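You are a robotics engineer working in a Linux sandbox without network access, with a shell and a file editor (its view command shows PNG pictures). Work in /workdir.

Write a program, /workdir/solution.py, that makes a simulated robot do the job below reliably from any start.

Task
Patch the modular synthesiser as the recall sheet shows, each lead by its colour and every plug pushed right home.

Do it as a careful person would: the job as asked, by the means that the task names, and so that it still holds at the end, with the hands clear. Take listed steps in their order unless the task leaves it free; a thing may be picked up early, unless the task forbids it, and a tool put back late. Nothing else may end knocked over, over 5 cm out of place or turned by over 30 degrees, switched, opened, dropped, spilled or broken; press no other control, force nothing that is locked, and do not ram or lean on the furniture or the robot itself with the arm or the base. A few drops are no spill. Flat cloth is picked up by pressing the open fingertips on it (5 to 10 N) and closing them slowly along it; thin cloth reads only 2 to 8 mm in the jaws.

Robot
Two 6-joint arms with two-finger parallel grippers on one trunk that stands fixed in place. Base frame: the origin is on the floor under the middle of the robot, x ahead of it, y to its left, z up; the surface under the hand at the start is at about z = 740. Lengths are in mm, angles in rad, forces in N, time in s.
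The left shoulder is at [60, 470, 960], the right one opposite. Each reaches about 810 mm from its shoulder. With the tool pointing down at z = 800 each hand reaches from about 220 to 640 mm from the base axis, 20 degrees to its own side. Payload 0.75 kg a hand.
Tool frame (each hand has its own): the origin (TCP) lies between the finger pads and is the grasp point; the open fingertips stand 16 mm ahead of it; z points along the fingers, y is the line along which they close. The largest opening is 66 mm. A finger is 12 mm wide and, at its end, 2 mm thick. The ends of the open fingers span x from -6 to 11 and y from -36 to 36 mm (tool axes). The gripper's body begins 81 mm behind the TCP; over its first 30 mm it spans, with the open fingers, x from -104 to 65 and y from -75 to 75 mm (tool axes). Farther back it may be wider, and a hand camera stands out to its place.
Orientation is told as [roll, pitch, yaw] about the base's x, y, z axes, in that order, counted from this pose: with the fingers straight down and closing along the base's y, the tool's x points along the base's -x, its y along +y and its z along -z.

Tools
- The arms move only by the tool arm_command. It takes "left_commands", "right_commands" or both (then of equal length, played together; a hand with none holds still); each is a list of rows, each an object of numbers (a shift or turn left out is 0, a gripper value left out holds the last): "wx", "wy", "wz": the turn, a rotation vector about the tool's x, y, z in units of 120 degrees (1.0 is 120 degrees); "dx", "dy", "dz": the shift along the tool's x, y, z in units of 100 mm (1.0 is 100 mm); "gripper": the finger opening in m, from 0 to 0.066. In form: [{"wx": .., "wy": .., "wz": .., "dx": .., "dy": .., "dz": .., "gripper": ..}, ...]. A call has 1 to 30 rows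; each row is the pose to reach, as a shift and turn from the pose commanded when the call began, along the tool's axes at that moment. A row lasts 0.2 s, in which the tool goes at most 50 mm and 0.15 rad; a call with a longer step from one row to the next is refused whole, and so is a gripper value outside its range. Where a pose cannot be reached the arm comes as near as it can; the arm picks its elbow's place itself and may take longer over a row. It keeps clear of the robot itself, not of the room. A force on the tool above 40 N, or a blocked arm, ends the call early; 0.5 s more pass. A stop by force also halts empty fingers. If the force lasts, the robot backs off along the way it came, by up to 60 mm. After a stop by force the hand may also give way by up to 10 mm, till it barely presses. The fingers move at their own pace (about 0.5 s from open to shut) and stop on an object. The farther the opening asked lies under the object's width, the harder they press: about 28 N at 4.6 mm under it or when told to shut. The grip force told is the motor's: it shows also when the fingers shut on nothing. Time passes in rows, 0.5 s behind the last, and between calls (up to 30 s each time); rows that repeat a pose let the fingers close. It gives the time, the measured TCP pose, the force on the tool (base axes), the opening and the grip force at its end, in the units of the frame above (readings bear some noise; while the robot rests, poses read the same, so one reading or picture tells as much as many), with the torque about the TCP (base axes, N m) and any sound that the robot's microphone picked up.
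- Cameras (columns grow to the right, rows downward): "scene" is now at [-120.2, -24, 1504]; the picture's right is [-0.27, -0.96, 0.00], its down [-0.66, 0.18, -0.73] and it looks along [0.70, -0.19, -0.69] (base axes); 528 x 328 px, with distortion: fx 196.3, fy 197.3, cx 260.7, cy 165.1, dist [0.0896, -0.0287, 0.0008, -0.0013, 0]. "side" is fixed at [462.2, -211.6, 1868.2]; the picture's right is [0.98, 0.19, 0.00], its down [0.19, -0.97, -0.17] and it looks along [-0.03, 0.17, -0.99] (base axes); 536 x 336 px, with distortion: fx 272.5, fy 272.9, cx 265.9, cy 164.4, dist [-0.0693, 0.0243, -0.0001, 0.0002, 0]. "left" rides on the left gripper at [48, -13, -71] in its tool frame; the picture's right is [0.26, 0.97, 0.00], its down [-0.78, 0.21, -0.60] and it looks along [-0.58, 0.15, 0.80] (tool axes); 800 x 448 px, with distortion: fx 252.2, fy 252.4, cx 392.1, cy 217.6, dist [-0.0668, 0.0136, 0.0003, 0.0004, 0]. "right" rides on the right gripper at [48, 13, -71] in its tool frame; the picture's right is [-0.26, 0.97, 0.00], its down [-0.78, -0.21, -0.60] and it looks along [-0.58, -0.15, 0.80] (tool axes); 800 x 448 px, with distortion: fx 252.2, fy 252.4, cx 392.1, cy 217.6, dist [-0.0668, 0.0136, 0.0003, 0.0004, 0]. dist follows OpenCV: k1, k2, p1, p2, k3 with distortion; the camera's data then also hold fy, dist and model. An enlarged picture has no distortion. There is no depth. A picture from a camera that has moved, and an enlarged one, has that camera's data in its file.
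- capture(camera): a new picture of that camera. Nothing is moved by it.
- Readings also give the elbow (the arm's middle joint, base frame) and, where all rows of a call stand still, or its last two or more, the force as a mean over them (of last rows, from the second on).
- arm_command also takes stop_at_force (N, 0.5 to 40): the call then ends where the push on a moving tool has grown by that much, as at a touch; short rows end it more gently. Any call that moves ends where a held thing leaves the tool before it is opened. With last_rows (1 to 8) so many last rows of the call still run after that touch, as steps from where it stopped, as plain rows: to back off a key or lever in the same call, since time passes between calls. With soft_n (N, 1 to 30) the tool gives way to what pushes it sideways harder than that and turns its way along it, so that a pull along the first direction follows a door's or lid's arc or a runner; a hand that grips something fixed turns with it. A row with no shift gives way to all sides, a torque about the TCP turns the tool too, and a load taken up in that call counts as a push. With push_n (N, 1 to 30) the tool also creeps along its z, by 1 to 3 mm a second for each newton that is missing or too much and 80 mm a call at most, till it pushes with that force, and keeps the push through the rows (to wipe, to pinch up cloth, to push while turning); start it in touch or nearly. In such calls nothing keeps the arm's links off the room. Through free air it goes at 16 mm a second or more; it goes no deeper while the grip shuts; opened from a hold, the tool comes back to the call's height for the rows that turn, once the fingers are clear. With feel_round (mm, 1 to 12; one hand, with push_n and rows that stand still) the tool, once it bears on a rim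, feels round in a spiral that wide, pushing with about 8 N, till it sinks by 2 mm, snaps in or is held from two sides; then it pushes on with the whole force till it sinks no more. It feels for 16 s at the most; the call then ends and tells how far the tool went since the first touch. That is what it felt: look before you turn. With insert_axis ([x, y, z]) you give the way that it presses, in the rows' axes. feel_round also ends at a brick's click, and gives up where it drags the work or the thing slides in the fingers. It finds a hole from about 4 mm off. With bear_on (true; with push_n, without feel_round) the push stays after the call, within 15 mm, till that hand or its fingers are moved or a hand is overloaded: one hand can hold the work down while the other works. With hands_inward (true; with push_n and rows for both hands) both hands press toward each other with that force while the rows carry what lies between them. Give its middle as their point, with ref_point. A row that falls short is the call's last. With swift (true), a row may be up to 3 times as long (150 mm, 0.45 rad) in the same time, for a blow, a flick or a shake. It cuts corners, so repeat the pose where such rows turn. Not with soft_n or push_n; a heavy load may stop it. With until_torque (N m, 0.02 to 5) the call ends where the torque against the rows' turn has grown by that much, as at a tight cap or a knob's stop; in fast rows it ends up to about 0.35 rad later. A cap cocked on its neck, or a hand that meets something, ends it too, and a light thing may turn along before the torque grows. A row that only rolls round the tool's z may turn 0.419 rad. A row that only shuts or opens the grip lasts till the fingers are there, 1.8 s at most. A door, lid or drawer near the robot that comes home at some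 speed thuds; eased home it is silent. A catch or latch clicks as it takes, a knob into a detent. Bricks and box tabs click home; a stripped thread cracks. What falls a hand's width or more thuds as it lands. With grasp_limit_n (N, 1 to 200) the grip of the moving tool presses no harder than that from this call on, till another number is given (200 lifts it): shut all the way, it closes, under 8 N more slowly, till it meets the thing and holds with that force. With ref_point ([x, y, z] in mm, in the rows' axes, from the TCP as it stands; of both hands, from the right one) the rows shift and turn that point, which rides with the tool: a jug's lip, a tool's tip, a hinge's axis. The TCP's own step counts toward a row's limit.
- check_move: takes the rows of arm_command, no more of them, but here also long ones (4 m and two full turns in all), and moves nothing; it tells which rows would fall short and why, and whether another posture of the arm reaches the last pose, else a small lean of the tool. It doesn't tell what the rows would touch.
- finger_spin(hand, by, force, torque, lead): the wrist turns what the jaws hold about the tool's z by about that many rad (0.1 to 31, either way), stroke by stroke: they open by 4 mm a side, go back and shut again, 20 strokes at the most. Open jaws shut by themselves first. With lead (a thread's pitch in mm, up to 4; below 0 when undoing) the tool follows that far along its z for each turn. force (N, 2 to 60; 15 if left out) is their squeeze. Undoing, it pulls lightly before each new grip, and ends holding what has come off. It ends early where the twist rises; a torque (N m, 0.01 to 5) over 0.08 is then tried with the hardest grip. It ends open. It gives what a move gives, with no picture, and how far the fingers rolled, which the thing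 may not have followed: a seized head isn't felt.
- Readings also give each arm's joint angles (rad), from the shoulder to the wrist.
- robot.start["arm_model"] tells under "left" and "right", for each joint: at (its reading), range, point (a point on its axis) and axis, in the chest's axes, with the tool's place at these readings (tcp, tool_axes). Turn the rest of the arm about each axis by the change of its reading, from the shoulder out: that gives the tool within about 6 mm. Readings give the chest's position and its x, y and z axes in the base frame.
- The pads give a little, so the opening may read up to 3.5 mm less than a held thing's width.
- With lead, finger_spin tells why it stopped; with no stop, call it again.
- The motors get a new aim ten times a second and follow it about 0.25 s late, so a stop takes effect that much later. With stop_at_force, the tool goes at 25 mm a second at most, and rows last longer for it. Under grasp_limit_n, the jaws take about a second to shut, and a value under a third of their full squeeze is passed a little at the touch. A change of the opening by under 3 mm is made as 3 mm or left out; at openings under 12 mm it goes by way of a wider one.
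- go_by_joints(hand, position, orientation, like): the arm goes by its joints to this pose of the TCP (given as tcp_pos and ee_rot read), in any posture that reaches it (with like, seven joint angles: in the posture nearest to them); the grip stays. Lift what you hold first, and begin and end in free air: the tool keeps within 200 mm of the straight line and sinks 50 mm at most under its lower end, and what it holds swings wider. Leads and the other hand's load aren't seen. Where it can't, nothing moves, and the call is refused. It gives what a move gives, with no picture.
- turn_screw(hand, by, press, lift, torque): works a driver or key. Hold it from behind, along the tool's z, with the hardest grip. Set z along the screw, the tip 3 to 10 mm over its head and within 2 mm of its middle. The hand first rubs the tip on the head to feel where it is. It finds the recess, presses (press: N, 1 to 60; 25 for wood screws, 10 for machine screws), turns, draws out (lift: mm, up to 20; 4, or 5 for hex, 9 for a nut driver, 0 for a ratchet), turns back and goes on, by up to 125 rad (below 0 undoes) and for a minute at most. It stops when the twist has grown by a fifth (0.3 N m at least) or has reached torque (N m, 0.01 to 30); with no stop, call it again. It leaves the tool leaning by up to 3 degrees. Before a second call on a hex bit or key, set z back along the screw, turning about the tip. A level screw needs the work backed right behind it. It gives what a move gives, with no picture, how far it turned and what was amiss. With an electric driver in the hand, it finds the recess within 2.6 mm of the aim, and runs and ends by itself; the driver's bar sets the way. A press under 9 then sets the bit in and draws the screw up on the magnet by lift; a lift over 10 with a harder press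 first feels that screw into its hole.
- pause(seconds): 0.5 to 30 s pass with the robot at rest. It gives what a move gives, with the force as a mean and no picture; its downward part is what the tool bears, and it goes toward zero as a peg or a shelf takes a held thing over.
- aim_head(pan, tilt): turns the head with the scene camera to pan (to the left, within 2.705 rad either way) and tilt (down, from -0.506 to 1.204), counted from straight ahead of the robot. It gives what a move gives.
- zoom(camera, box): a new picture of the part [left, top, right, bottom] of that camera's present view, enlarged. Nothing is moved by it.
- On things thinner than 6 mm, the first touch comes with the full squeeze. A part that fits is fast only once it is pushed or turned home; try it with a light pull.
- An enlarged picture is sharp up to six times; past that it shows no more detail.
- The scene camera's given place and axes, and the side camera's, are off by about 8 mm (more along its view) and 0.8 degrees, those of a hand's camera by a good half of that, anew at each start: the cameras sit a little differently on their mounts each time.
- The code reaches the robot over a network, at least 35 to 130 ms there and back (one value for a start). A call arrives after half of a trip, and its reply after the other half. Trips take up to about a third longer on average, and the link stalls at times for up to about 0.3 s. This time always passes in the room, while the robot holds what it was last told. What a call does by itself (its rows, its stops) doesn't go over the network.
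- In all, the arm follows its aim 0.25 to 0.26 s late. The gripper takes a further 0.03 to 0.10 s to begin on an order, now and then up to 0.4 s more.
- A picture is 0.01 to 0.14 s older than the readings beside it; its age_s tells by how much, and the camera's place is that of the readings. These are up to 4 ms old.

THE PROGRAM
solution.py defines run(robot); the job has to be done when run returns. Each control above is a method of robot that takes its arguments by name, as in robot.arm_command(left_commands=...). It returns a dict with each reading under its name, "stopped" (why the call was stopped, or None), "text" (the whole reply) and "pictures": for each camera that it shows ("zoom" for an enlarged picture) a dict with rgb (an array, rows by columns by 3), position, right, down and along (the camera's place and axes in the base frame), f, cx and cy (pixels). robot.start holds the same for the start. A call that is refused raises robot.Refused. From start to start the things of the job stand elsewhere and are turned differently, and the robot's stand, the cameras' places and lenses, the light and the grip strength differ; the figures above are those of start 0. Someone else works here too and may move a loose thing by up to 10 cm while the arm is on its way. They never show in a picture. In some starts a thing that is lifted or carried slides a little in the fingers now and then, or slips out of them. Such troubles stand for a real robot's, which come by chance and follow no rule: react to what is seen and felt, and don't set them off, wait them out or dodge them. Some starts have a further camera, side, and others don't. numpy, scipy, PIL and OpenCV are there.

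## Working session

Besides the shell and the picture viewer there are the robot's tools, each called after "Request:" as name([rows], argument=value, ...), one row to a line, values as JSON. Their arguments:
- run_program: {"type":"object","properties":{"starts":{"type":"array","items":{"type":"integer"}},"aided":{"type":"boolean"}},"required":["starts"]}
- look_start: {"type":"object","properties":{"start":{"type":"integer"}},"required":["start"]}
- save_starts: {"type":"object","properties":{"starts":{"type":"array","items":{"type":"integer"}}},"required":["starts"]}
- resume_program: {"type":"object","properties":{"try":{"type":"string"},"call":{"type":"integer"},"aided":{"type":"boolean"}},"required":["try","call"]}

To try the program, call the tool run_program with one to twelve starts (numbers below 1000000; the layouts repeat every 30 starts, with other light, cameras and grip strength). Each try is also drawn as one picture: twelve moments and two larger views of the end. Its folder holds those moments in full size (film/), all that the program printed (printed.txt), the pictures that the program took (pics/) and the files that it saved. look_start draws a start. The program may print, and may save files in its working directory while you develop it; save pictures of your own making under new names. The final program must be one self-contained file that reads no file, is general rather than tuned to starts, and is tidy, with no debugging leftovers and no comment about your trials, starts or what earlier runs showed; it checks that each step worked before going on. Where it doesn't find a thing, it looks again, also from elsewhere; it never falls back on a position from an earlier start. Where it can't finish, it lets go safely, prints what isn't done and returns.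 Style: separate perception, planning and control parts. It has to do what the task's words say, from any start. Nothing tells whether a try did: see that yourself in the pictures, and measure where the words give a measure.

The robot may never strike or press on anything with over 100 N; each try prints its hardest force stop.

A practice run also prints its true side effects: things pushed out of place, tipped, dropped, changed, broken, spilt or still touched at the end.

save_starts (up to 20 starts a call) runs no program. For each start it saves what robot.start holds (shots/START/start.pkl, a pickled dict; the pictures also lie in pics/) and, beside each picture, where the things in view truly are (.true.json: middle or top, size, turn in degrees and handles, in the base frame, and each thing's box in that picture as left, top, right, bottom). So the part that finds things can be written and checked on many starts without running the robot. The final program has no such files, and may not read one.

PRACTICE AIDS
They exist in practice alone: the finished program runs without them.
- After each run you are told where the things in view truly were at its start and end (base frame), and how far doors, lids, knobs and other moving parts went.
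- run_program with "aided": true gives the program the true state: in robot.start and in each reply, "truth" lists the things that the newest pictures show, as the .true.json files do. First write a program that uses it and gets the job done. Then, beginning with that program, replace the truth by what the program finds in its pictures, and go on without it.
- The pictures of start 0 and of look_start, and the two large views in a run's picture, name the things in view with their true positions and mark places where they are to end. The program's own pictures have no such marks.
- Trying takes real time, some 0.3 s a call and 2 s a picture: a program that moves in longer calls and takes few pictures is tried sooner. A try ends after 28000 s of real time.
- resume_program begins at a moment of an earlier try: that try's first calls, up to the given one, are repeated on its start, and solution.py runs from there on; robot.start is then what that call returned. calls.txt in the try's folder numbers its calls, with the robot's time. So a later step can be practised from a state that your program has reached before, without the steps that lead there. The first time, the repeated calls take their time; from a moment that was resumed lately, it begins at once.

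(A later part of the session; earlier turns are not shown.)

```bash
cd /workdir && cat src/f_sheet.py src/k_room.py
```

```text
# --------------------------------------------------------------------------------------------------
# Perception: the recall sheet
# --------------------------------------------------------------------------------------------------
# The sheet draws the panel at full size, and its frame lies like the panel's: x up the sheet, y to the left.

SHEET_LEAN, SHEET_HALF_SIZE = deg(60), (165.0, 215.0)


def expected_sheet(panel):
    return panel @ pose(turn_y(-SHEET_LEAN), [330.0, 0.0, 82.0])


def find_dots(view, frame):
    """Round patches of ink, as points on the x-y plane of a frame."""
    xs, ys = np.arange(-240.0, 240.0), np.arange(-420.0, 420.0)
    logs = np.log(view.flatten(view.rgb, frame, xs, ys) + 4.0).astype(np.float32)
    paper = cv2.morphologyEx(cv2.GaussianBlur(logs, (0, 0), 1.5), cv2.MORPH_CLOSE, np.ones((41, 41), np.uint8))
    inked = ((paper - logs).max(axis=2) > 0.25).astype(np.uint8)
    inked = cv2.morphologyEx(inked, cv2.MORPH_OPEN, cv2.getStructuringElement(cv2.MORPH_ELLIPSE, (11, 11)))
    _, _, boxes, middles = cv2.connectedComponentsWithStats(inked)
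    sides = boxes[:, 2:4]
    round_ones = (sides.max(axis=1) < 34) & (sides.max(axis=1) < 1.6 * sides.min(axis=1))
    return middles[round_ones, ::-1] + [xs[0], ys[0]]


def dot_colour(view, sheet, jack):
    """The colour of a jack's dot against the paper round it; None for the grey of an unused jack."""
    spot = sheet @ pose(place=JACKS[jack])
    ink, paper = (view.flatten(view.rgb, spot, steps, steps).reshape(-1, 3)
                  for steps in (np.arange(-3.5, 4.0, 1.0), np.arange(-22.0, 23.0, 2.0)))
    ink = (np.median(ink, axis=0) + 4.0) / (np.percentile(paper, 75, axis=0) + 4.0)
    hue, saturation = hue_and_saturation(np.log(ink))
    if saturation < 0.28:
        return "white" if ink.mean() > 0.87 else None
    return min(HUES, key=lambda colour: abs(wrap(hue - deg(HUES[colour][0]))))


def read_sheet(view, panel):
    """The sheet's frame and each lead's two jacks, or None if the picture leaves any doubt."""
    sheet = expected_sheet(panel)
    dots = find_dots(view, sheet)
    pairs = name_rings(dots)
    if pairs is None:
        return None
    pixels = view.project(apply(sheet, np.c_[dots[pairs[:, 0]], np.zeros(len(pairs))]))
    camera, error = fit_camera(view, JACKS[pairs[:, 1]], pixels, inverse(sheet) @ view.camera)
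    sheet = view.camera @ inverse(camera)
    if error > 1.5 * view.scale_at(sheet[:3, 3]) or not view.shows(apply(sheet, JACKS), 6.0).all():
        return None
    patch = {}
    for jack in range(len(JACKS)):
        colour = dot_colour(view, sheet, jack)
        if colour != "white" and jack not in pairs[:, 1]:
            return None
        patch.setdefault(colour, []).append(jack)
    patch.pop(None, None)
    return (sheet, patch) if all(len(jacks) == 2 for jacks in patch.values()) else None


# --------------------------------------------------------------------------------------------------
# Planning: what the arms must keep clear of (a body is a set of balls: x, y, z, radius)
# --------------------------------------------------------------------------------------------------

FINGER_BALLS = np.array([(3.0, 1.0, 12.5, 3.0), (4.5, 2.5, 3.0, 4.0), (7.0, 5.0, -9.0, 6.0), (11.0, 8.0, -24.0, 9.0),
                         (16.0, 12.0, -42.0, 12.0), (16.0, 14.0, -62.0, 14.0)])
BODY_BALLS = np.array([(x, y, -96.0, 16.0) for x in (-12.0, 12.0) for y in (-60.0, -30.0, 0.0, 30.0, 60.0)]
                      + [(-82.0, y, -120.0, 28.0) for y in (-8.0, 8.0)]
                      + [(-45.0, 0.0, -122.0, 20.0), (0.0, 0.0, -130.0, 36.0), (0.0, 0.0, -170.0, 36.0)])
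FINGER_END, FINGERS = 8, 24  # so many of a hand's first balls make up the ends of its fingers, and the whole fingers
NO_BALLS = np.zeros((0, 4))
FAR = 5000.0
CABLE_GIVE = 10.0  # a cable may be brushed so far aside


@functools.lru_cache(maxsize=None)
def hand_balls(sign, gap):
    """The gripper in its tool frame, fingertips first."""
    fingers = [ball * [x, y, 1, 1] + [0, y * gap / 2, 0, 0] for ball in FINGER_BALLS for x in (-1, 1) for y in (-1, 1)]
    return np.vstack([fingers, BODY_BALLS, [(52.0, 13.0 * sign, -88.0, 18.0)]])


def moved_balls(matrix, balls):
    return np.c_[apply(matrix, balls[:, :3]), balls[:, 3]]


def rod(start, end, radius, count):
    return np.c_[np.linspace(start, end, count), np.full(count, radius)]


def plug_balls(plug, first=3.0, last=PLUG_LENGTH):
    along = np.arange(first, last, 7.0)
    return np.c_[plug.at(along), np.interp(along, *PROFILE.T)]


def cable_balls(first, second):
    """Roughly how the cable arches between two plugs."""
    share = np.linspace(0.0, 1.0, 24)[:, None]
    blends = np.c_[(1 - share) ** 3, 3 * share * (1 - share) ** 2, 3 * share ** 2 * (1 - share), share ** 3]
    for reach in np.arange(40.0, 240.0, 20.0):
        curve = blends @ np.r_[first.at(PLUG_LENGTH + np.array([0, reach])), second.at(PLUG_LENGTH + np.array([reach, 0]))]
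        if distance(curve[1:], curve[:-1]).sum() > CABLE_LENGTH - 15.0:
            break
    return np.c_[curve, np.full(len(curve), 3.0)]


def dangling_balls(held):
    """How a lead's cable and other plug hang from a held plug."""
    out, lengths = heading(math.atan2(held.axis[1], held.axis[0])), np.linspace(0.0, CABLE_LENGTH + PLUG_LENGTH, 30)
    slopes = 4 * np.arctan(math.tan(angle_between(held.axis, -UP) / 4) * np.exp(-(lengths[1:] - lengths[1] / 2) / CABLE_BEND))
    curve = held.at(PLUG_LENGTH) + np.cumsum(np.outer(np.sin(slopes), out) - np.outer(np.cos(slopes), UP), axis=0) * lengths[1]
    return np.c_[curve, np.full(len(curve), 3.0)]


def hanging_plug(held):
    return Plug(dangling_balls(held)[-1, :3], UP)


def arm_balls(model, joints, gap, load=NO_BALLS):
    """An arm from its fingertips to its elbow, with what it holds (given in the tool frame)."""
    elbow, wrist, tool = model.chain(joints + model.offsets)
    hand = moved_balls(tool, np.vstack([hand_balls(model.sign, round(gap)), load]))
    return moved_balls(model.base, np.vstack([hand, rod(wrist, elbow, 38.0, 7)]))


def apart(balls, others):
    """The least gap between two bodies."""
    return (cdist(balls[:, :3], others[:, :3]) - balls[:, 3:] - others[:, 3]).min() if len(others) else np.inf


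class Block:
    def __init__(self, low, high, frame=np.eye(4)):
        self.middle, self.half = np.add(low, high) / 2, np.subtract(high, low) / 2
        self.into = inverse(frame)

    def gap(self, balls):
        beyond = np.abs(apply(self.into, balls[:, :3]) - self.middle) - self.half
        return (np.linalg.norm(np.maximum(beyond, 0), axis=1) + np.minimum(beyond.max(axis=1), 0) - balls[:, 3]).min()


class Room:
    """The furniture, and what is known so far of the things on the desk."""

    def __init__(self):
        self.panel = self.sheet = None
        self.seated, self.plugs, self.cables = {}, NO_BALLS, NO_BALLS
        self.blocks = {"stand": Block((-FAR, -FAR, 0), (200, FAR, 835)),
                       "wall": Block((-FAR, -FAR, 0), (FAR, -690, FAR)),
                       "partition": Block((900, -FAR, 0), (FAR, FAR, FAR)),
                       "synthesiser": Block((0, -400, 0), (FAR, 400, 830)),
                       "sheet": Block((540, -400, 0), (FAR, 400, 1000))}

    def set_panel(self, panel):
        self.panel = panel
        self.blocks["synthesiser"] = Block((-70, -181, -FAR), (108, 181, 0), panel)
        self.blocks["knobs"] = Block((72, -155, -FAR), (98, 155, 22), panel)
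        self.set_seated(None, None)

    def set_sheet(self, sheet):
        """The sheet's face, and the prop behind it."""
        height, width = SHEET_HALF_SIZE
        self.sheet = sheet
        self.blocks["sheet"] = Block((-height, -width, -200.0), (height, width, 2.0), sheet)

    def jack(self, number):
        return apply(self.panel, JACKS[number])

    def plug_in(self, jack):
        return Plug(self.jack(jack) - PIN_LENGTH * UP, UP)

    def seated_balls(self, jacks):
        """The plugs in these jacks, with the stiff start of their cables."""
        return np.vstack([NO_BALLS] + [plug_balls(self.plug_in(jack), 36.0, 100.0) for jack in jacks])

    def jacks_of(self, colour):
        return [jack for jack in self.seated if self.seated[jack] == colour]

    def set_seated(self, jack, colour):
        """Notes which lead sits in a jack; None for an empty one."""
        self.seated = {number: lead for number, lead in {**self.seated, jack: colour}.items() if lead}
        self.plugs = self.seated_balls(self.seated)
        self.cables = np.vstack([NO_BALLS] + [cable_balls(*map(self.plug_in, self.jacks_of(lead)))
                                              for lead in COLOURS if len(self.jacks_of(lead)) == 2])

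    def clearance(self, balls, skip=()):
        gaps = [block.gap(balls) for name, block in self.blocks.items() if name not in skip]
        if "desk" not in skip:
            gaps.append((balls[:, 2] - balls[:, 3]).min() - TABLE_Z)
        if "plugs" not in skip:
            gaps += [apart(balls, self.plugs), max(apart(balls, self.cables), -5.0) + CABLE_GIVE]
        return min(gaps)


def find_route(start, goal, clearance, valid, rng, wanted=30.0, tries=200):
    """Postures from start to goal (joint vectors of one or both arms) that keep clear, or None."""
    def spread(corners):
        legs = [np.linspace(a, b, int(np.abs(b - a).max() / 0.05) + 2)[1:] for a, b in zip(corners, corners[1:])]
        return np.vstack(legs)

    def rate(vias):
        path = spread([start, *vias, goal])
        gaps = np.array([clearance(joints) for joints in path])
        due = np.minimum(np.minimum(ends[0] + 150 * distance(path, start), ends[1] + 150 * distance(path, goal)), wanted)
        lack = np.maximum(due - gaps, 0.0)
        unsafe = np.any(gaps < np.minimum(ends[0] - 2.0 + 20 * distance(path, start), 4.0))
        return distance(path[1:], path[:-1]).sum() + np.sum((lack / 15.0) ** 2) + 5.0 * unsafe, lack.max(), unsafe, path

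    ends = clearance(start), clearance(goal)
    if ends[1] < 4.0:
        return None
    vias = np.linspace(start, goal, 4)[1:3]
    best = rate(vias)
    for _ in range(tries):
        if best[1] < 0.3 * wanted and not best[2]:
            break
        shifts = rng.normal(size=(1, len(start))) * rng.choice([0.08, 0.2, 0.45]) * (rng.random(len(start)) < 0.5)
        other = vias + shifts * [[[1], [0]], [[0], [1]], [[1], [1]]][rng.integers(3)]
        if all(map(valid, other)) and (rating := rate(other))[0] < best[0]:
            vias, best = other, rating
    return None if best[2] else best[3]
```

```bash
cd /workdir && cat src/l_plan.py src/m_rig.py
```

```text
# --------------------------------------------------------------------------------------------------
# Planning: where to look from
# --------------------------------------------------------------------------------------------------

SIGHT = unit([-0.17, 0.0, 1.0])  # the middle of what the fingers leave free of a hand camera's view, in tool axes


def bearing(model, point):
    """The azimuth of a point from the arm's shoulder."""
    return math.atan2(point[1] - model.shoulder[1], point[0] - model.shoulder[0])


def in_sight(model, tool, points):
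    """Which points the hand's camera shows, clear of the fingers."""
    rays = apply(inverse(tool), points) - model.mount[:3, 3]
    pixels = model.lens.project(points, tool @ model.mount)
    return (rays[..., 0] > -0.46 * rays[..., 2]) & np.all((pixels > 12) & (pixels < model.lens.size - 12), axis=-1)


def outlooks(model, target, azimuths, tilts, rolls, reaches):
    """Postures that look at the target, by the tool's azimuth, tilt and roll (degrees) and the camera's distance."""
    for azimuth, tilt, roll, reach in itertools.product(azimuths, tilts, rolls, reaches):
        axes = tool_axes(*deg([azimuth, tilt, roll]))
        joints = model.posture(pose(axes, target - axes @ (SIGHT * reach + model.mount[:3, 3])), 0.15)
        if joints is not None:
            yield joints


def diverse(postures, count, start):
    """Some of the postures that differ much from each other, in an order that is short to travel."""
    postures = np.array(postures)
    weights, chosen, tour = np.array([3.0, 2.0, 2.0, 1.0, 1.5, 0.7]), [], [start]
    for _ in range(min(count, len(postures))):
        known = np.array(chosen or [postures.mean(axis=0)])
        chosen.append(postures[np.argmax(cdist(postures * weights, known * weights).min(axis=1))])
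    while chosen:
        tour.append(chosen.pop(int(np.argmin(np.abs(np.array(chosen) - tour[-1]).max(axis=1)))))
    return tour[1:]


# --------------------------------------------------------------------------------------------------
# Planning: grips, and the way into a jack
# --------------------------------------------------------------------------------------------------

def gripped(along, slant, depth=5.0):
    """A plug in the tool frame: held so far from its tip, and pointing so many degrees off the fingers."""
    axis = -np.array([math.sin(deg(slant)), 0.0, math.cos(deg(slant))])
    return Plug(depth * UP - along * axis, axis)


PIN_SPOT, BARREL_SPOT = 14.0, 49.0
PUSH_GRIP = gripped(BARREL_SPOT, 51.0)  # slanted, so that the hand stays above the panel while the plug is upright
OVER_JACK = 95.0


def tools_round(held, plug, step=10):
    """The tool poses, all round a plug's axis, that bring a plug in the tool frame onto it."""
    outer, inner = basis(plug.axis), basis(held.axis).T
    for spin in range(0, 360, step):
        axes = outer @ turn_z(deg(spin)) @ inner
        yield pose(axes, plug.tip - axes @ held.tip)


def realigned(tool, held, plug):
    """The pose nearest to this one that brings a plug in the tool frame onto another."""
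    axes = turn_onto(tool[:3, :3] @ held.axis, plug.axis) @ tool[:3, :3]
    return pose(axes, plug.tip - axes @ held.tip)


def backed(tool, length):
    return shifted(tool, -length * tool[:3, 2])


def withdrawn(home):
    """Where a hand waits clear of the plug that it has seated."""
    return shifted(backed(home, 45.0), 100.0 * UP)


def strain(model, joints):
    """How awkward a posture is: about 0 with room to all sides, 1 or more near a limit."""
    return (3.0 * max(0.45 - model.margin(joints), 0.0)) ** 2 + 0.06 * (joints[3] ** 2 + (joints[3] + joints[5]) ** 2)


def entries(model, room, jack, held=PUSH_GRIP):
    """The tool poses from which this arm can seat a plug in a jack, each with its strain and its body."""
    for tool in tools_round(held, room.plug_in(jack), 4):
        postures = [model.posture(stop) for stop in (tool, shifted(tool, (PIN_LENGTH + OVER_JACK) * UP),
                                                     shifted(tool, 50.0 * UP), withdrawn(tool), backed(tool, 50.0))]
        if all(joints is not None for joints in postures) and np.abs(np.diff(postures, axis=0)).max() < 1.0:
            balls = arm_balls(model, postures[0], 24.0)
            if room.clearance(balls[FINGER_END:], ("plugs",)) > 2.0:
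                yield tool, max(strain(model, joints) for joints in postures), balls


def crowding(gap):
    return (np.maximum(14.0 - gap, 0.0) / 7.0) ** 2


def brushing(gap):
    return (np.clip(20.0 - gap, 0.0, 40.0) / 25.0) ** 2


def slack(first, second):
    """How much cable is to spare between two plugs, once it has room to bend."""
    return CABLE_LENGTH - 60.0 - distance(first.at(PLUG_LENGTH + 30.0), second.at(PLUG_LENGTH + 30.0))


def carries(model, held, plug, step=15):
    """The postures that bring a plug in the tool frame onto another, each with its tool pose."""
    for tool in tools_round(held, plug, step):
        if (joints := model.posture(tool, 0.12)) is not None:
            yield joints, tool


def cheapest(options, further_cost, limit=400):
    """The best of some (cost, ...) tuples, given a further cost that takes longer to work out."""
    best, least = None, np.inf
    for option in sorted(options, key=lambda option: option[0])[:limit]:
        if option[0] >= least:
            break
        if (cost := option[0] + further_cost(*option[1:])) < least:
            best, least = option[1:], cost
    note(f"chose at {least:.2f}")
    return best


def squeeze(gap, least, wanted):
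    """The cost of a gap: nothing if it is as wide as wanted, and too much under the least."""
    return np.inf if gap < least else 2.0 * (max(wanted - gap, 0.0) / (wanted - least)) ** 2


def grip_slant(held):
    return np.degrees(math.atan2(-held.axis[0], -held.axis[2]))


def by_pin(held):
    return grip_spot(held) < PIN_LENGTH


def grip_is(held, grip):
    """Whether a plug sits in the fingers about as meant."""
    spot = grip_spot(held)
    return abs(grip_slant(held) - grip_slant(grip)) < 9.0 and abs(spot - grip_spot(grip)) < 7.0 and -6.0 < held.at(spot)[2] < 13.0


def fit_to_push(held):
    return grip_is(held, PUSH_GRIP)


def clutter(marks, colour, plug, spot):
    """How much of any cable or other plug lies where the fingers would close on this spot of a plug, from 0 to 1."""
    count = 0
    for lead, points in marks.items():
        along, across = (points - plug.at(spot)) @ plug.axis, np.abs((points - plug.tip) @ unit(np.cross(UP, plug.axis)))
        count += np.sum((np.abs(along) < 13.0) & (across < 17.0) & (across > (10.5 if lead == colour else 5.0)))
    return ramp(count, 2.0, 14.0)


def next_probe(misses, view_line):
    """Where a hole is likeliest, from its seen place, after the pin has met the rim at some offsets."""
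    steps = np.arange(-6.0, 6.1, 0.25)
    grid = np.stack(np.meshgrid(steps, steps, indexing="ij"), axis=-1)
    belief = np.exp(-0.5 * ((grid @ view_line / 1.8) ** 2 + (grid @ [-view_line[1], view_line[0]] / 0.9) ** 2))
    for miss in misses:
        belief *= 0.03 + ramp(distance(grid, miss), 0.8, 2.2)
    return np.r_[grid.reshape(-1, 2)[np.argmax(ndimage.gaussian_filter(belief, 3.0))], 0.0]


# --------------------------------------------------------------------------------------------------
# Planning: the order of the leads, and which arm seats which plug
# --------------------------------------------------------------------------------------------------

class Planner:
    """Weighs every order by how awkward the arms' postures are, and how near they pass what is already seated."""

    PASSING = (0.0, 0.25, 0.6)  # by the number of plugs seated by the arm that picks the lead up

    def __init__(self, models, room, patch, failures):
        self.patch, self.ways, self.failures = patch, {}, failures
        jacks = list(itertools.chain(*patch.values()))
        plugs = {jack: room.seated_balls([jack]) for jack in jacks}
        cables = {colour: cable_balls(*map(room.plug_in, pair)) for colour, pair in patch.items()}
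        for model, jack in itertools.product(models, jacks):
            if ways := list(entries(model, room, jack)):
                costs = {name: cost(np.array([apart(body, balls) for _, _, body in ways]))
                         for things, cost in ((plugs, crowding), (cables, brushing)) for name, balls in things.items()}
                self.ways[model.side, jack] = np.array([way[1] for way in ways]), costs

    def entry_cost(self, side, jack, seated):
        if (side, jack) not in self.ways:
            return 1000.0
        strains, costs = self.ways[side, jack]
        cables = sum(costs[colour] for colour, pair in self.patch.items() if seated.issuperset(pair))
        plugs = np.max([0 * strains] + [costs[other] for other in seated], axis=0)
        return (strains + plugs + cables).min() + 0.5 * len(self.failures[side, jack])

    def lead_plan(self, colour, seated, picker, pushers=()):
        """The cost and the steps (side, jack) that finish one lead; some of its plugs' pushers may be settled."""
        plans = []
        for jacks in itertools.permutations(set(self.patch[colour]) - seated):
            for sides in itertools.product(SIDES, repeat=len(jacks)):
                if not collections.Counter(pushers) - collections.Counter(sides):
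                    cost = sum(self.entry_cost(side, jack, seated | set(jacks[:number]))
                               for number, (side, jack) in enumerate(zip(sides, jacks)))
                    plans.append((cost + self.PASSING[sides.count(picker)], list(zip(sides, jacks))))
        return min(plans)

    def next_lead(self, seated, pickers, delays):
        """The lead to go on with; pickers tells the open leads' sides, delays the cost of taking one of them now."""
        def cost_from(colour, seated, rest):
            return self.lead_plan(colour, seated, pickers[colour])[0] + least(seated.union(self.patch[colour]), rest - {colour})

        @functools.lru_cache(maxsize=None)
        def least(seated, rest):
            return min((cost_from(colour, seated, rest) for colour in rest), default=0.0)

        return min(pickers, key=lambda colour: cost_from(colour, frozenset(seated), frozenset(pickers)) + delays[colour])


# --------------------------------------------------------------------------------------------------
# Control: the hands
# --------------------------------------------------------------------------------------------------

ROW_TIME, ROW_SHIFT, ROW_TURN, ROW_JOINT, MOST_ROWS = 0.2, 44.0, 0.135, 0.2, 30
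FRICTION_BAND = np.array([4.5, 12.5, 7.0, 4.0, 3.0, 4.0]) / 1000  # how far a joint trails its aim, either way


class Setback(Exception):
    """A step did not work; the job goes on from what is seen next."""


@contextlib.contextmanager
def attempt():
    """Runs a step that may fail without ending the job."""
    try:
        yield
    except Setback as setback:
        print("setback:", setback)


class Hand:
    """The latest readings of one arm, and the joint angles that its motors aim at."""

    def __init__(self, side, start):
        self.side = side
        self.model = ArmModel(side, start)
        self.take(start)
        self.aim = self.joints - self.sag(self.joints)
        self.trail = np.zeros(6)
        self.held = None
        self.tint = np.ones(3, np.float32)

    def take(self, reply):
        self.joints = np.delete(np.array(reply[f"{self.side}_joint angles"], float), 2)
        self.read = told_pose(reply, self.side)
        self.gap = reply[f"{self.side}_finger_gap"]
        self.force = np.array(reply.get(f"{self.side}_mean force") or reply[f"{self.side}_contact_force"], float)

    @property
    def pose(self):
        return self.read @ inverse(self.model.read_pose(self.joints)) @ self.model.true_pose(self.joints)

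    def plug(self, joints=None):
        """Where the held plug is, now or in another posture."""
        return self.held.moved(self.pose if joints is None else self.model.true_pose(joints))

    def sag(self, joints):
        """How far the arm's weight takes its joints from their aim."""
        elbow, wrist, tool = self.model.chain(joints)
        out = [(point - self.model.shoulder) @ heading(self.model.sign * joints[0]) for point in (elbow, wrist, tool[:3, 3])]
        return np.array([0.0, 2e-5 * (out[1] + out[2]), 1.3e-5 * (out[1] + out[2] - 2 * out[0]), 0.0, 0.003, 0.0])

    def offset(self):
        """How far the joints rest from their aim, friction aside."""
        return self.joints - self.aim - self.trail

    def aims_along(self, path, offset=None):
        """The aims that draw the joints along a path against their weight and friction."""
        aims, trail, last = [], self.trail, self.joints
        for joints in path:
            trail = np.clip(trail - 20.0 * np.sign(joints - last) * np.maximum(np.abs(joints - last) - 0.0006, 0.0),
                            -FRICTION_BAND, FRICTION_BAND)
            aims.append(joints - trail - (self.sag(joints) if offset is None else offset))
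            last = joints
        return aims

    def aim_at(self, aim):
        self.trail = np.clip(self.trail - (aim - self.aim), -FRICTION_BAND, FRICTION_BAND)
        self.aim = aim

    def row(self, aim, gap=None):
        step = inverse(self.model.read_pose(self.aim)) @ self.model.read_pose(aim)
        values = np.r_[turn_vector(step[:3, :3]) / deg(120), step[:3, 3] / 100]
        row = dict(zip(("wx", "wy", "wz", "dx", "dy", "dz"), map(float, values)))
        return row if gap is None else dict(row, gripper=gap / 1000)

    def line_to(self, target):
        """The postures along a straight line from here to a true pose."""
        path = self.model.line(self.joints, self.model.true_pose(self.joints) @ inverse(self.pose) @ target)
        if path is None:
            raise Setback(f"the {self.side} hand can't reach {target[:3, 3].round()}")
        return path

    def balls(self, joints=None, gap=None):
        return arm_balls(self.model, self.joints if joints is None else joints, self.gap if gap is None else gap,
                         NO_BALLS if self.held is None else plug_balls(self.held))


class Rig:
    """Motions of the two hands, and their cameras."""

    def __init__(self, robot):
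        self.robot = robot
        self.hands = {side: Hand(side, robot.start) for side in SIDES}
        self.reply, self.sounds = robot.start, collections.Counter()

    def call(self, name, **arguments):
        try:
            reply = getattr(self.robot, name)(**arguments)
        except self.robot.Refused as refusal:
            raise Setback(f"{name} was refused: {refusal}") from refusal
        self.sounds.update(sound for sound in ("snap", "pop") if sound in reply["text"].partition("heard:")[2])
        if "left_tcp_pos" in reply:
            self.reply = reply
            for hand in self.hands.values():
                hand.take(reply)
        return reply

    def pause(self, seconds):
        self.call("pause", seconds=seconds)

    def look(self, hand, points=None, margin=8.0):
        """A picture from the hand's camera, enlarged round some points if they are given."""
        if points is None:
            reply = self.call("capture", camera=hand.side)
        else:
            reply = self.call("zoom", camera=hand.side, box=hand.model.lens.zoom_box(hand.pose @ hand.model.mount, points, margin))
        view = View(next(iter(reply["pictures"].values())))
        view.rgb /= hand.tint
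        view.joints, view.told_mount = hand.joints, inverse(hand.read) @ view.told
        view.camera = hand.model.true_camera(view.told, view.joints)
        hand.read = view.told @ inverse(hand.model.told_mount)
        return view

    def play(self, aims, gap=None, **options):
        """Runs each hand's list of aims as the rows of one call; tells whether they ran to their end."""
        rows = {f"{hand.side}_commands": [hand.row(aim, gap) for aim in path] for hand, path in aims.items()}
        reply = self.call("arm_command", **rows, **options)
        cut_short = reply["stopped"] or "out of reach" in reply["text"]
        for hand, path in aims.items():
            for aim in path:
                hand.aim_at(aim)
            if cut_short or "push_n" in options:
                hand.aim, hand.trail = hand.joints - hand.sag(hand.joints), np.zeros(6)
        return not cut_short

    def grip(self, hand, gap, rows=2, **options):
        self.play({hand: [hand.aim] * rows}, gap, **options)

    def bear(self, hand, direction, force, rows=10):
        """Pushes along a direction with a force, and gives way to the sides."""
        axis = hand.pose[:3, :3].T @ direction
        went_on = self.play({hand: [hand.aim] * rows}, push_n=force, insert_axis=list(map(float, axis)), soft_n=2)
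        hand.aim_at(hand.aims_along(hand.line_to(shifted(hand.pose, 2.0 * direction)))[-1])
        return went_on

    def follow(self, paths, speed=200.0, gap=None, easing=3):
        """Moves the hands together along lists of postures; tells whether they got to the end."""
        for hand in paths:
            if np.any(np.abs(hand.joints - hand.sag(hand.joints) - hand.aim) > 3 * FRICTION_BAND):
                hand.aim = hand.joints - hand.sag(hand.joints) - hand.trail
        aims = {hand: np.array([hand.aim] + hand.aims_along(path)) for hand, path in paths.items()}
        return all(self.play(call, gap) for call in timetable(aims, speed, easing))

    def ease(self, hand, target, speed=60.0, offset=None):
        """A short straight move, reckoned from how far the joints rest from their aim in free air."""
        aims = np.array([hand.aim] + hand.aims_along(hand.line_to(target), hand.offset() if offset is None else offset))
        return all(self.play(call) for call in timetable({hand: aims}, speed, 2))


def timetable(aims, speed, easing):
    """Cuts equally long paths of aims into calls of rows; each call speeds up and slows down over so many rows."""
    def rows_needed(hand, path):
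        poses = [hand.model.read_pose(joints) for joints in path]
        shifts, turns = np.array([gap_between(a, b) for a, b in zip(poses, poses[1:])]).T
        return np.max([shifts / min(speed * ROW_TIME, ROW_SHIFT), turns / ROW_TURN,
                       np.abs(np.diff(path, axis=0)).max(axis=1) / ROW_JOINT], axis=0)

    marks = np.r_[0.0, np.cumsum(np.max([rows_needed(*item) for item in aims.items()], axis=0) + 1e-6)]
    calls = math.ceil(marks[-1] / (MOST_ROWS - easing))
    for first, last in itertools.pairwise(np.linspace(0.0, marks[-1], calls + 1)):
        places = np.linspace(first, last, math.ceil(last - first) + 1)[1:]
        places = np.r_[np.full(easing - 1, first), places, np.full(easing, last)]
        yield {hand: list(np.array([np.convolve(np.interp(places, marks, joint), np.ones(easing) / easing, "valid")
                                    for joint in path.T]).T) for hand, path in aims.items()}
```

```bash
cd /workdir && cat src/n_job.py
```

```text
# --------------------------------------------------------------------------------------------------
# The job: moving about and taking stock
# --------------------------------------------------------------------------------------------------

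@dataclass
class Stock:
    """The leads on one side of the desk: their plugs, their outlines in each picture, and how they cover each other."""
    plugs: dict = field(default_factory=dict)
    marks: list = field(default_factory=list)
    covers: collections.Counter = field(default_factory=collections.Counter)

    def add(self, colour, plug):
        if all(distance(plug.at(45.0), other.at(45.0)) > 12.0 for other in self.plugs.get(colour, ())):
            self.plugs.setdefault(colour, []).append(plug)

    def clutter(self, colour, plug, spot):
        return max(clutter(marks, colour, plug, spot) for marks in self.marks)

    def hindrance(self, colour):
        """The cost of taking a lead now: for others that lie across it, or where it would be gripped."""
        return (sum(3.0 * ramp(self.covers[colour, other] - self.covers[other, colour], 3.0, 10.0) for other in self.plugs)
                + 1.5 * min(self.clutter(colour, plug, PIN_SPOT) for plug in self.plugs[colour]))


class Workplace:
    """The rig in its room: free moves that keep clear of everything, and the first look round."""

    def __init__(self, robot):
        self.rig, self.room, self.rng = Rig(robot), Room(), np.random.default_rng(1)
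        self.hands = list(self.rig.hands.values())
        self.lead = None  # the colour of the lead that is being worked on

    def other(self, hand):
        return self.hands[1 - self.hands.index(hand)]

    def holders(self):
        return [hand for hand in self.hands if hand.held is not None]

    def seated_end(self):
        return next(map(self.room.plug_in, self.room.jacks_of(self.lead)), None)

    def cable_gap(self, postures):
        """How far the cable in hand stays from the arms, and from being taut, with some hands in these postures."""
        ends = [hand.plug(postures.get(hand)) for hand in self.holders()] + [self.seated_end()]
        if not self.holders():
            return np.inf
        cable = cable_balls(*ends[:2]) if ends[1] else dangling_balls(ends[0])
        gap = min(apart(cable, arm_balls(hand.model, postures.get(hand, hand.joints), hand.gap)[FINGERS * (hand.held is not None):])
                  for hand in self.hands)
        return min(max(gap, -5.0) + CABLE_GIVE, slack(*ends[:2]) if ends[1] else np.inf)

    def clearance(self, postures):
        """The least gap with some hands in these postures, and the rest where they are."""
        bodies = {hand: hand.balls(postures.get(hand)) for hand in self.hands}
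        return min(apart(*bodies.values()), *(self.room.clearance(bodies[hand]) for hand in postures))

    def travel(self, goals, speed=220.0, gap=None, easing=3):
        """Takes the hands through free air to these postures."""
        def split(joints):
            return dict(zip(goals, joints.reshape(-1, 6)))

        for _ in range(3):
            path = find_route(np.concatenate([hand.joints for hand in goals]), np.concatenate(list(goals.values())),
                              lambda joints: min(self.clearance(split(joints)), self.cable_gap(split(joints))),
                              lambda joints: all(hand.model.margin(part) > 0.08 for hand, part in split(joints).items()),
                              self.rng)
            if path is not None:
                if self.rig.follow(dict(zip(goals, np.split(path, len(goals), axis=1))), speed, gap, easing):
                    return
                if self.rig.reply["stopped"]:
                    raise Setback(f"a free move was cut short ({self.rig.reply['stopped']})")
        raise Setback("no clear way was found")

    def rest_posture(self, hand):
        place = np.array([330.0, -hand.model.sign * 430.0, 1060.0])
        return hand.model.posture(pose(tool_axes(bearing(hand.model, place), 0.2, 0.0), place))

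    def rest(self, *hands):
        goals = {hand: self.rest_posture(hand) for hand in hands}
        if any(np.abs(joints - hand.joints).max() > 0.05 for hand, joints in goals.items()):
            self.travel(goals)

    def go_look(self, hand, points, azimuths=range(-90, 91, 30), tilts=(0, 15), rolls=range(-90, 91, 15),
                reaches=(330, 380)):
        """Goes where the hand's camera shows most of the points."""
        def merit(joints):
            shown = in_sight(hand.model, hand.model.true_pose(joints), points).mean()
            return 10 * shown + min(self.clearance({hand: joints}), 50.0) / 10 - 0.3 * distance(joints, hand.joints)

        postures = [joints for joints in outlooks(hand.model, points.mean(axis=0), azimuths, tilts, rolls, reaches)
                    if self.clearance({hand: joints}) > 20.0]
        if not postures:
            raise Setback(f"the {hand.side} hand can't look at {points.mean(axis=0).round()}")
        self.travel({hand: max(postures, key=merit)})

    def find_panel(self):
        """The panel's rough frame, from the first picture that shows enough of its jacks."""
        for x, y in ((400, -20), (330, -120), (470, 80), (470, -120), (330, 80), (560, -20), (400, 220), (400, -260)):
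            hand = self.rig.hands["left" if y > 0 else "right"]
            with attempt():
                self.rest(self.other(hand))
                self.go_look(hand, JACKS + [x, y, PANEL_Z])
                view = self.rig.look(hand)
                if (sighting := sight_panel(view)) and len(sighting.jacks) >= 11:
                    frame = view.camera @ inverse(sighting.camera_on_panel)
                    return pose(turn_z(math.atan2(frame[1, 0], frame[0, 0])), [*frame[:2, 3], PANEL_Z])
        raise Setback("the synthesiser was not found")

    def calibrate_arms(self):
        """Looks at the panel from differing postures, to learn how both arms truly stand and where the panel is."""
        self.room.set_panel(self.find_panel())
        jacks, sightings = apply(self.room.panel, JACKS), {side: [] for side in SIDES}
        for hand in self.hands[::-1]:
            self.rest(self.other(hand))
            azimuths = hand.model.sign * np.arange(5, 96, 15)
            postures = [joints for joints in outlooks(hand.model, jacks.mean(axis=0), azimuths, (0, 15, 30, 45),
                                                      range(-135, 136, 15), (200, 250, 310))
                        if in_sight(hand.model, hand.model.true_pose(joints), jacks).sum() >= 14
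                        and self.clearance({hand: joints}) > 50.0]
            for joints in diverse(postures, 6, hand.joints) + postures[::len(postures) // 6 + 1]:
                with attempt():
                    self.travel({hand: joints}, gap=66.0)
                    self.rig.pause(0.5)
                    sightings[hand.side] += filter(None, [sight_panel(self.rig.look(hand))])
                if len(sightings[hand.side]) == 6:
                    break
        arms = {hand.side: hand.model for hand in self.hands}
        for _ in range(2):
            if min(map(len, sightings.values())) < 4:
                raise Setback("the panel was seen too seldom to calibrate the arms")
            for side, arm in arms.items():
                arm.told_mount = mean_pose([sighting.view.told_mount for sighting in sightings[side]])
            panel, misfits = calibrate(arms, sightings)
            fitting = iter(misfits < 3.0)
            sightings = {side: [sighting for sighting in sightings[side] if next(fitting)] for side in arms}
        note("panel", panel[:3, 3], np.degrees(np.arctan2(panel[1, 0], panel[0, 0])), misfits.max())
        self.room.set_panel(panel)
        for hand in self.hands:
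            hand.tint = grey_tint(sightings[hand.side])

    def read_patch(self):
        """Each lead's two jacks, from the recall sheet."""
        corners = np.array([(x, y, 0.0) for x in (-70.0, 70.0) for y in (-230.0, 230.0)])
        for hand, across in itertools.product(self.hands, (0.0, 110.0, -110.0)):
            with attempt():
                self.rest(self.other(hand))
                self.go_look(hand, apply(expected_sheet(self.room.panel), corners + [0.0, across, 0.0]),
                             hand.model.sign * np.array([0, 10, 20]), (45, 55, 65), range(-30, 31, 15), (380, 440))
                for points in (apply(expected_sheet(self.room.panel), corners * 1.25 + [0.0, across, 0.0]), None):
                    if reading := read_sheet(self.rig.look(hand, points), self.room.panel):
                        self.room.set_sheet(reading[0])
                        return reading[1]
        raise Setback("the recall sheet could not be read")

    def survey(self, side, colours, thorough):
        """What lies on one side of the desk, of the leads of these colours; if thorough, on and round the synthesiser too."""
        hand, stock = self.rig.hands[side], Stock()
        middle, half = np.array([480.0, -hand.model.sign * 300.0]), (290.0, 380.0)
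        patches = [(x, middle[1] * 1.1, 250.0) for x in (400.0, 590.0)]
        if thorough:
            x, y = self.room.panel[:2, 3]
            patches += [(x + dx, y - hand.model.sign * dy, 130.0) for dx, dy in ((110, 100), (-90, 100), (-90, 260), (0, 0))]
        for x, y, width in patches:
            points = np.array([(x + dx, y + dy, TABLE_Z) for dx in (-110, 0, 110) for dy in (-width, 0, width)])
            with attempt():
                self.go_look(hand, points, reaches=(380, 430))
                view = self.rig.look(hand, points)
                view.blank(self.room.sheet, *SHEET_HALF_SIZE)
                levels = [([*middle, TABLE_Z], half)] + thorough * [(self.room.panel[:3, 3], (130.0, 200.0))]
                for colour, level in itertools.product(colours, levels):
                    for plug in lying_plugs(view, colour, *level):
                        if -8.0 < self.room.clearance(plug_balls(plug), ("stand", "plugs")) < 4.0:
                            stock.add(colour, plug)
                view.blank(self.room.panel, 110.0, 180.0)
                marks, covers = lead_marks(view, stock.plugs, middle, half)
                stock.marks.append(marks)
                stock.covers |= covers
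        return stock

    def check_panel(self, hand):
        """Looks whether the synthesiser has been shifted; if so, notes its new place and breaks off the step."""
        if (panel := moved_panel(self.rig.look(hand), self.room.panel, self.room.seated)) is not None:
            self.room.set_panel(panel)
            raise Setback("the synthesiser has been shifted")
```

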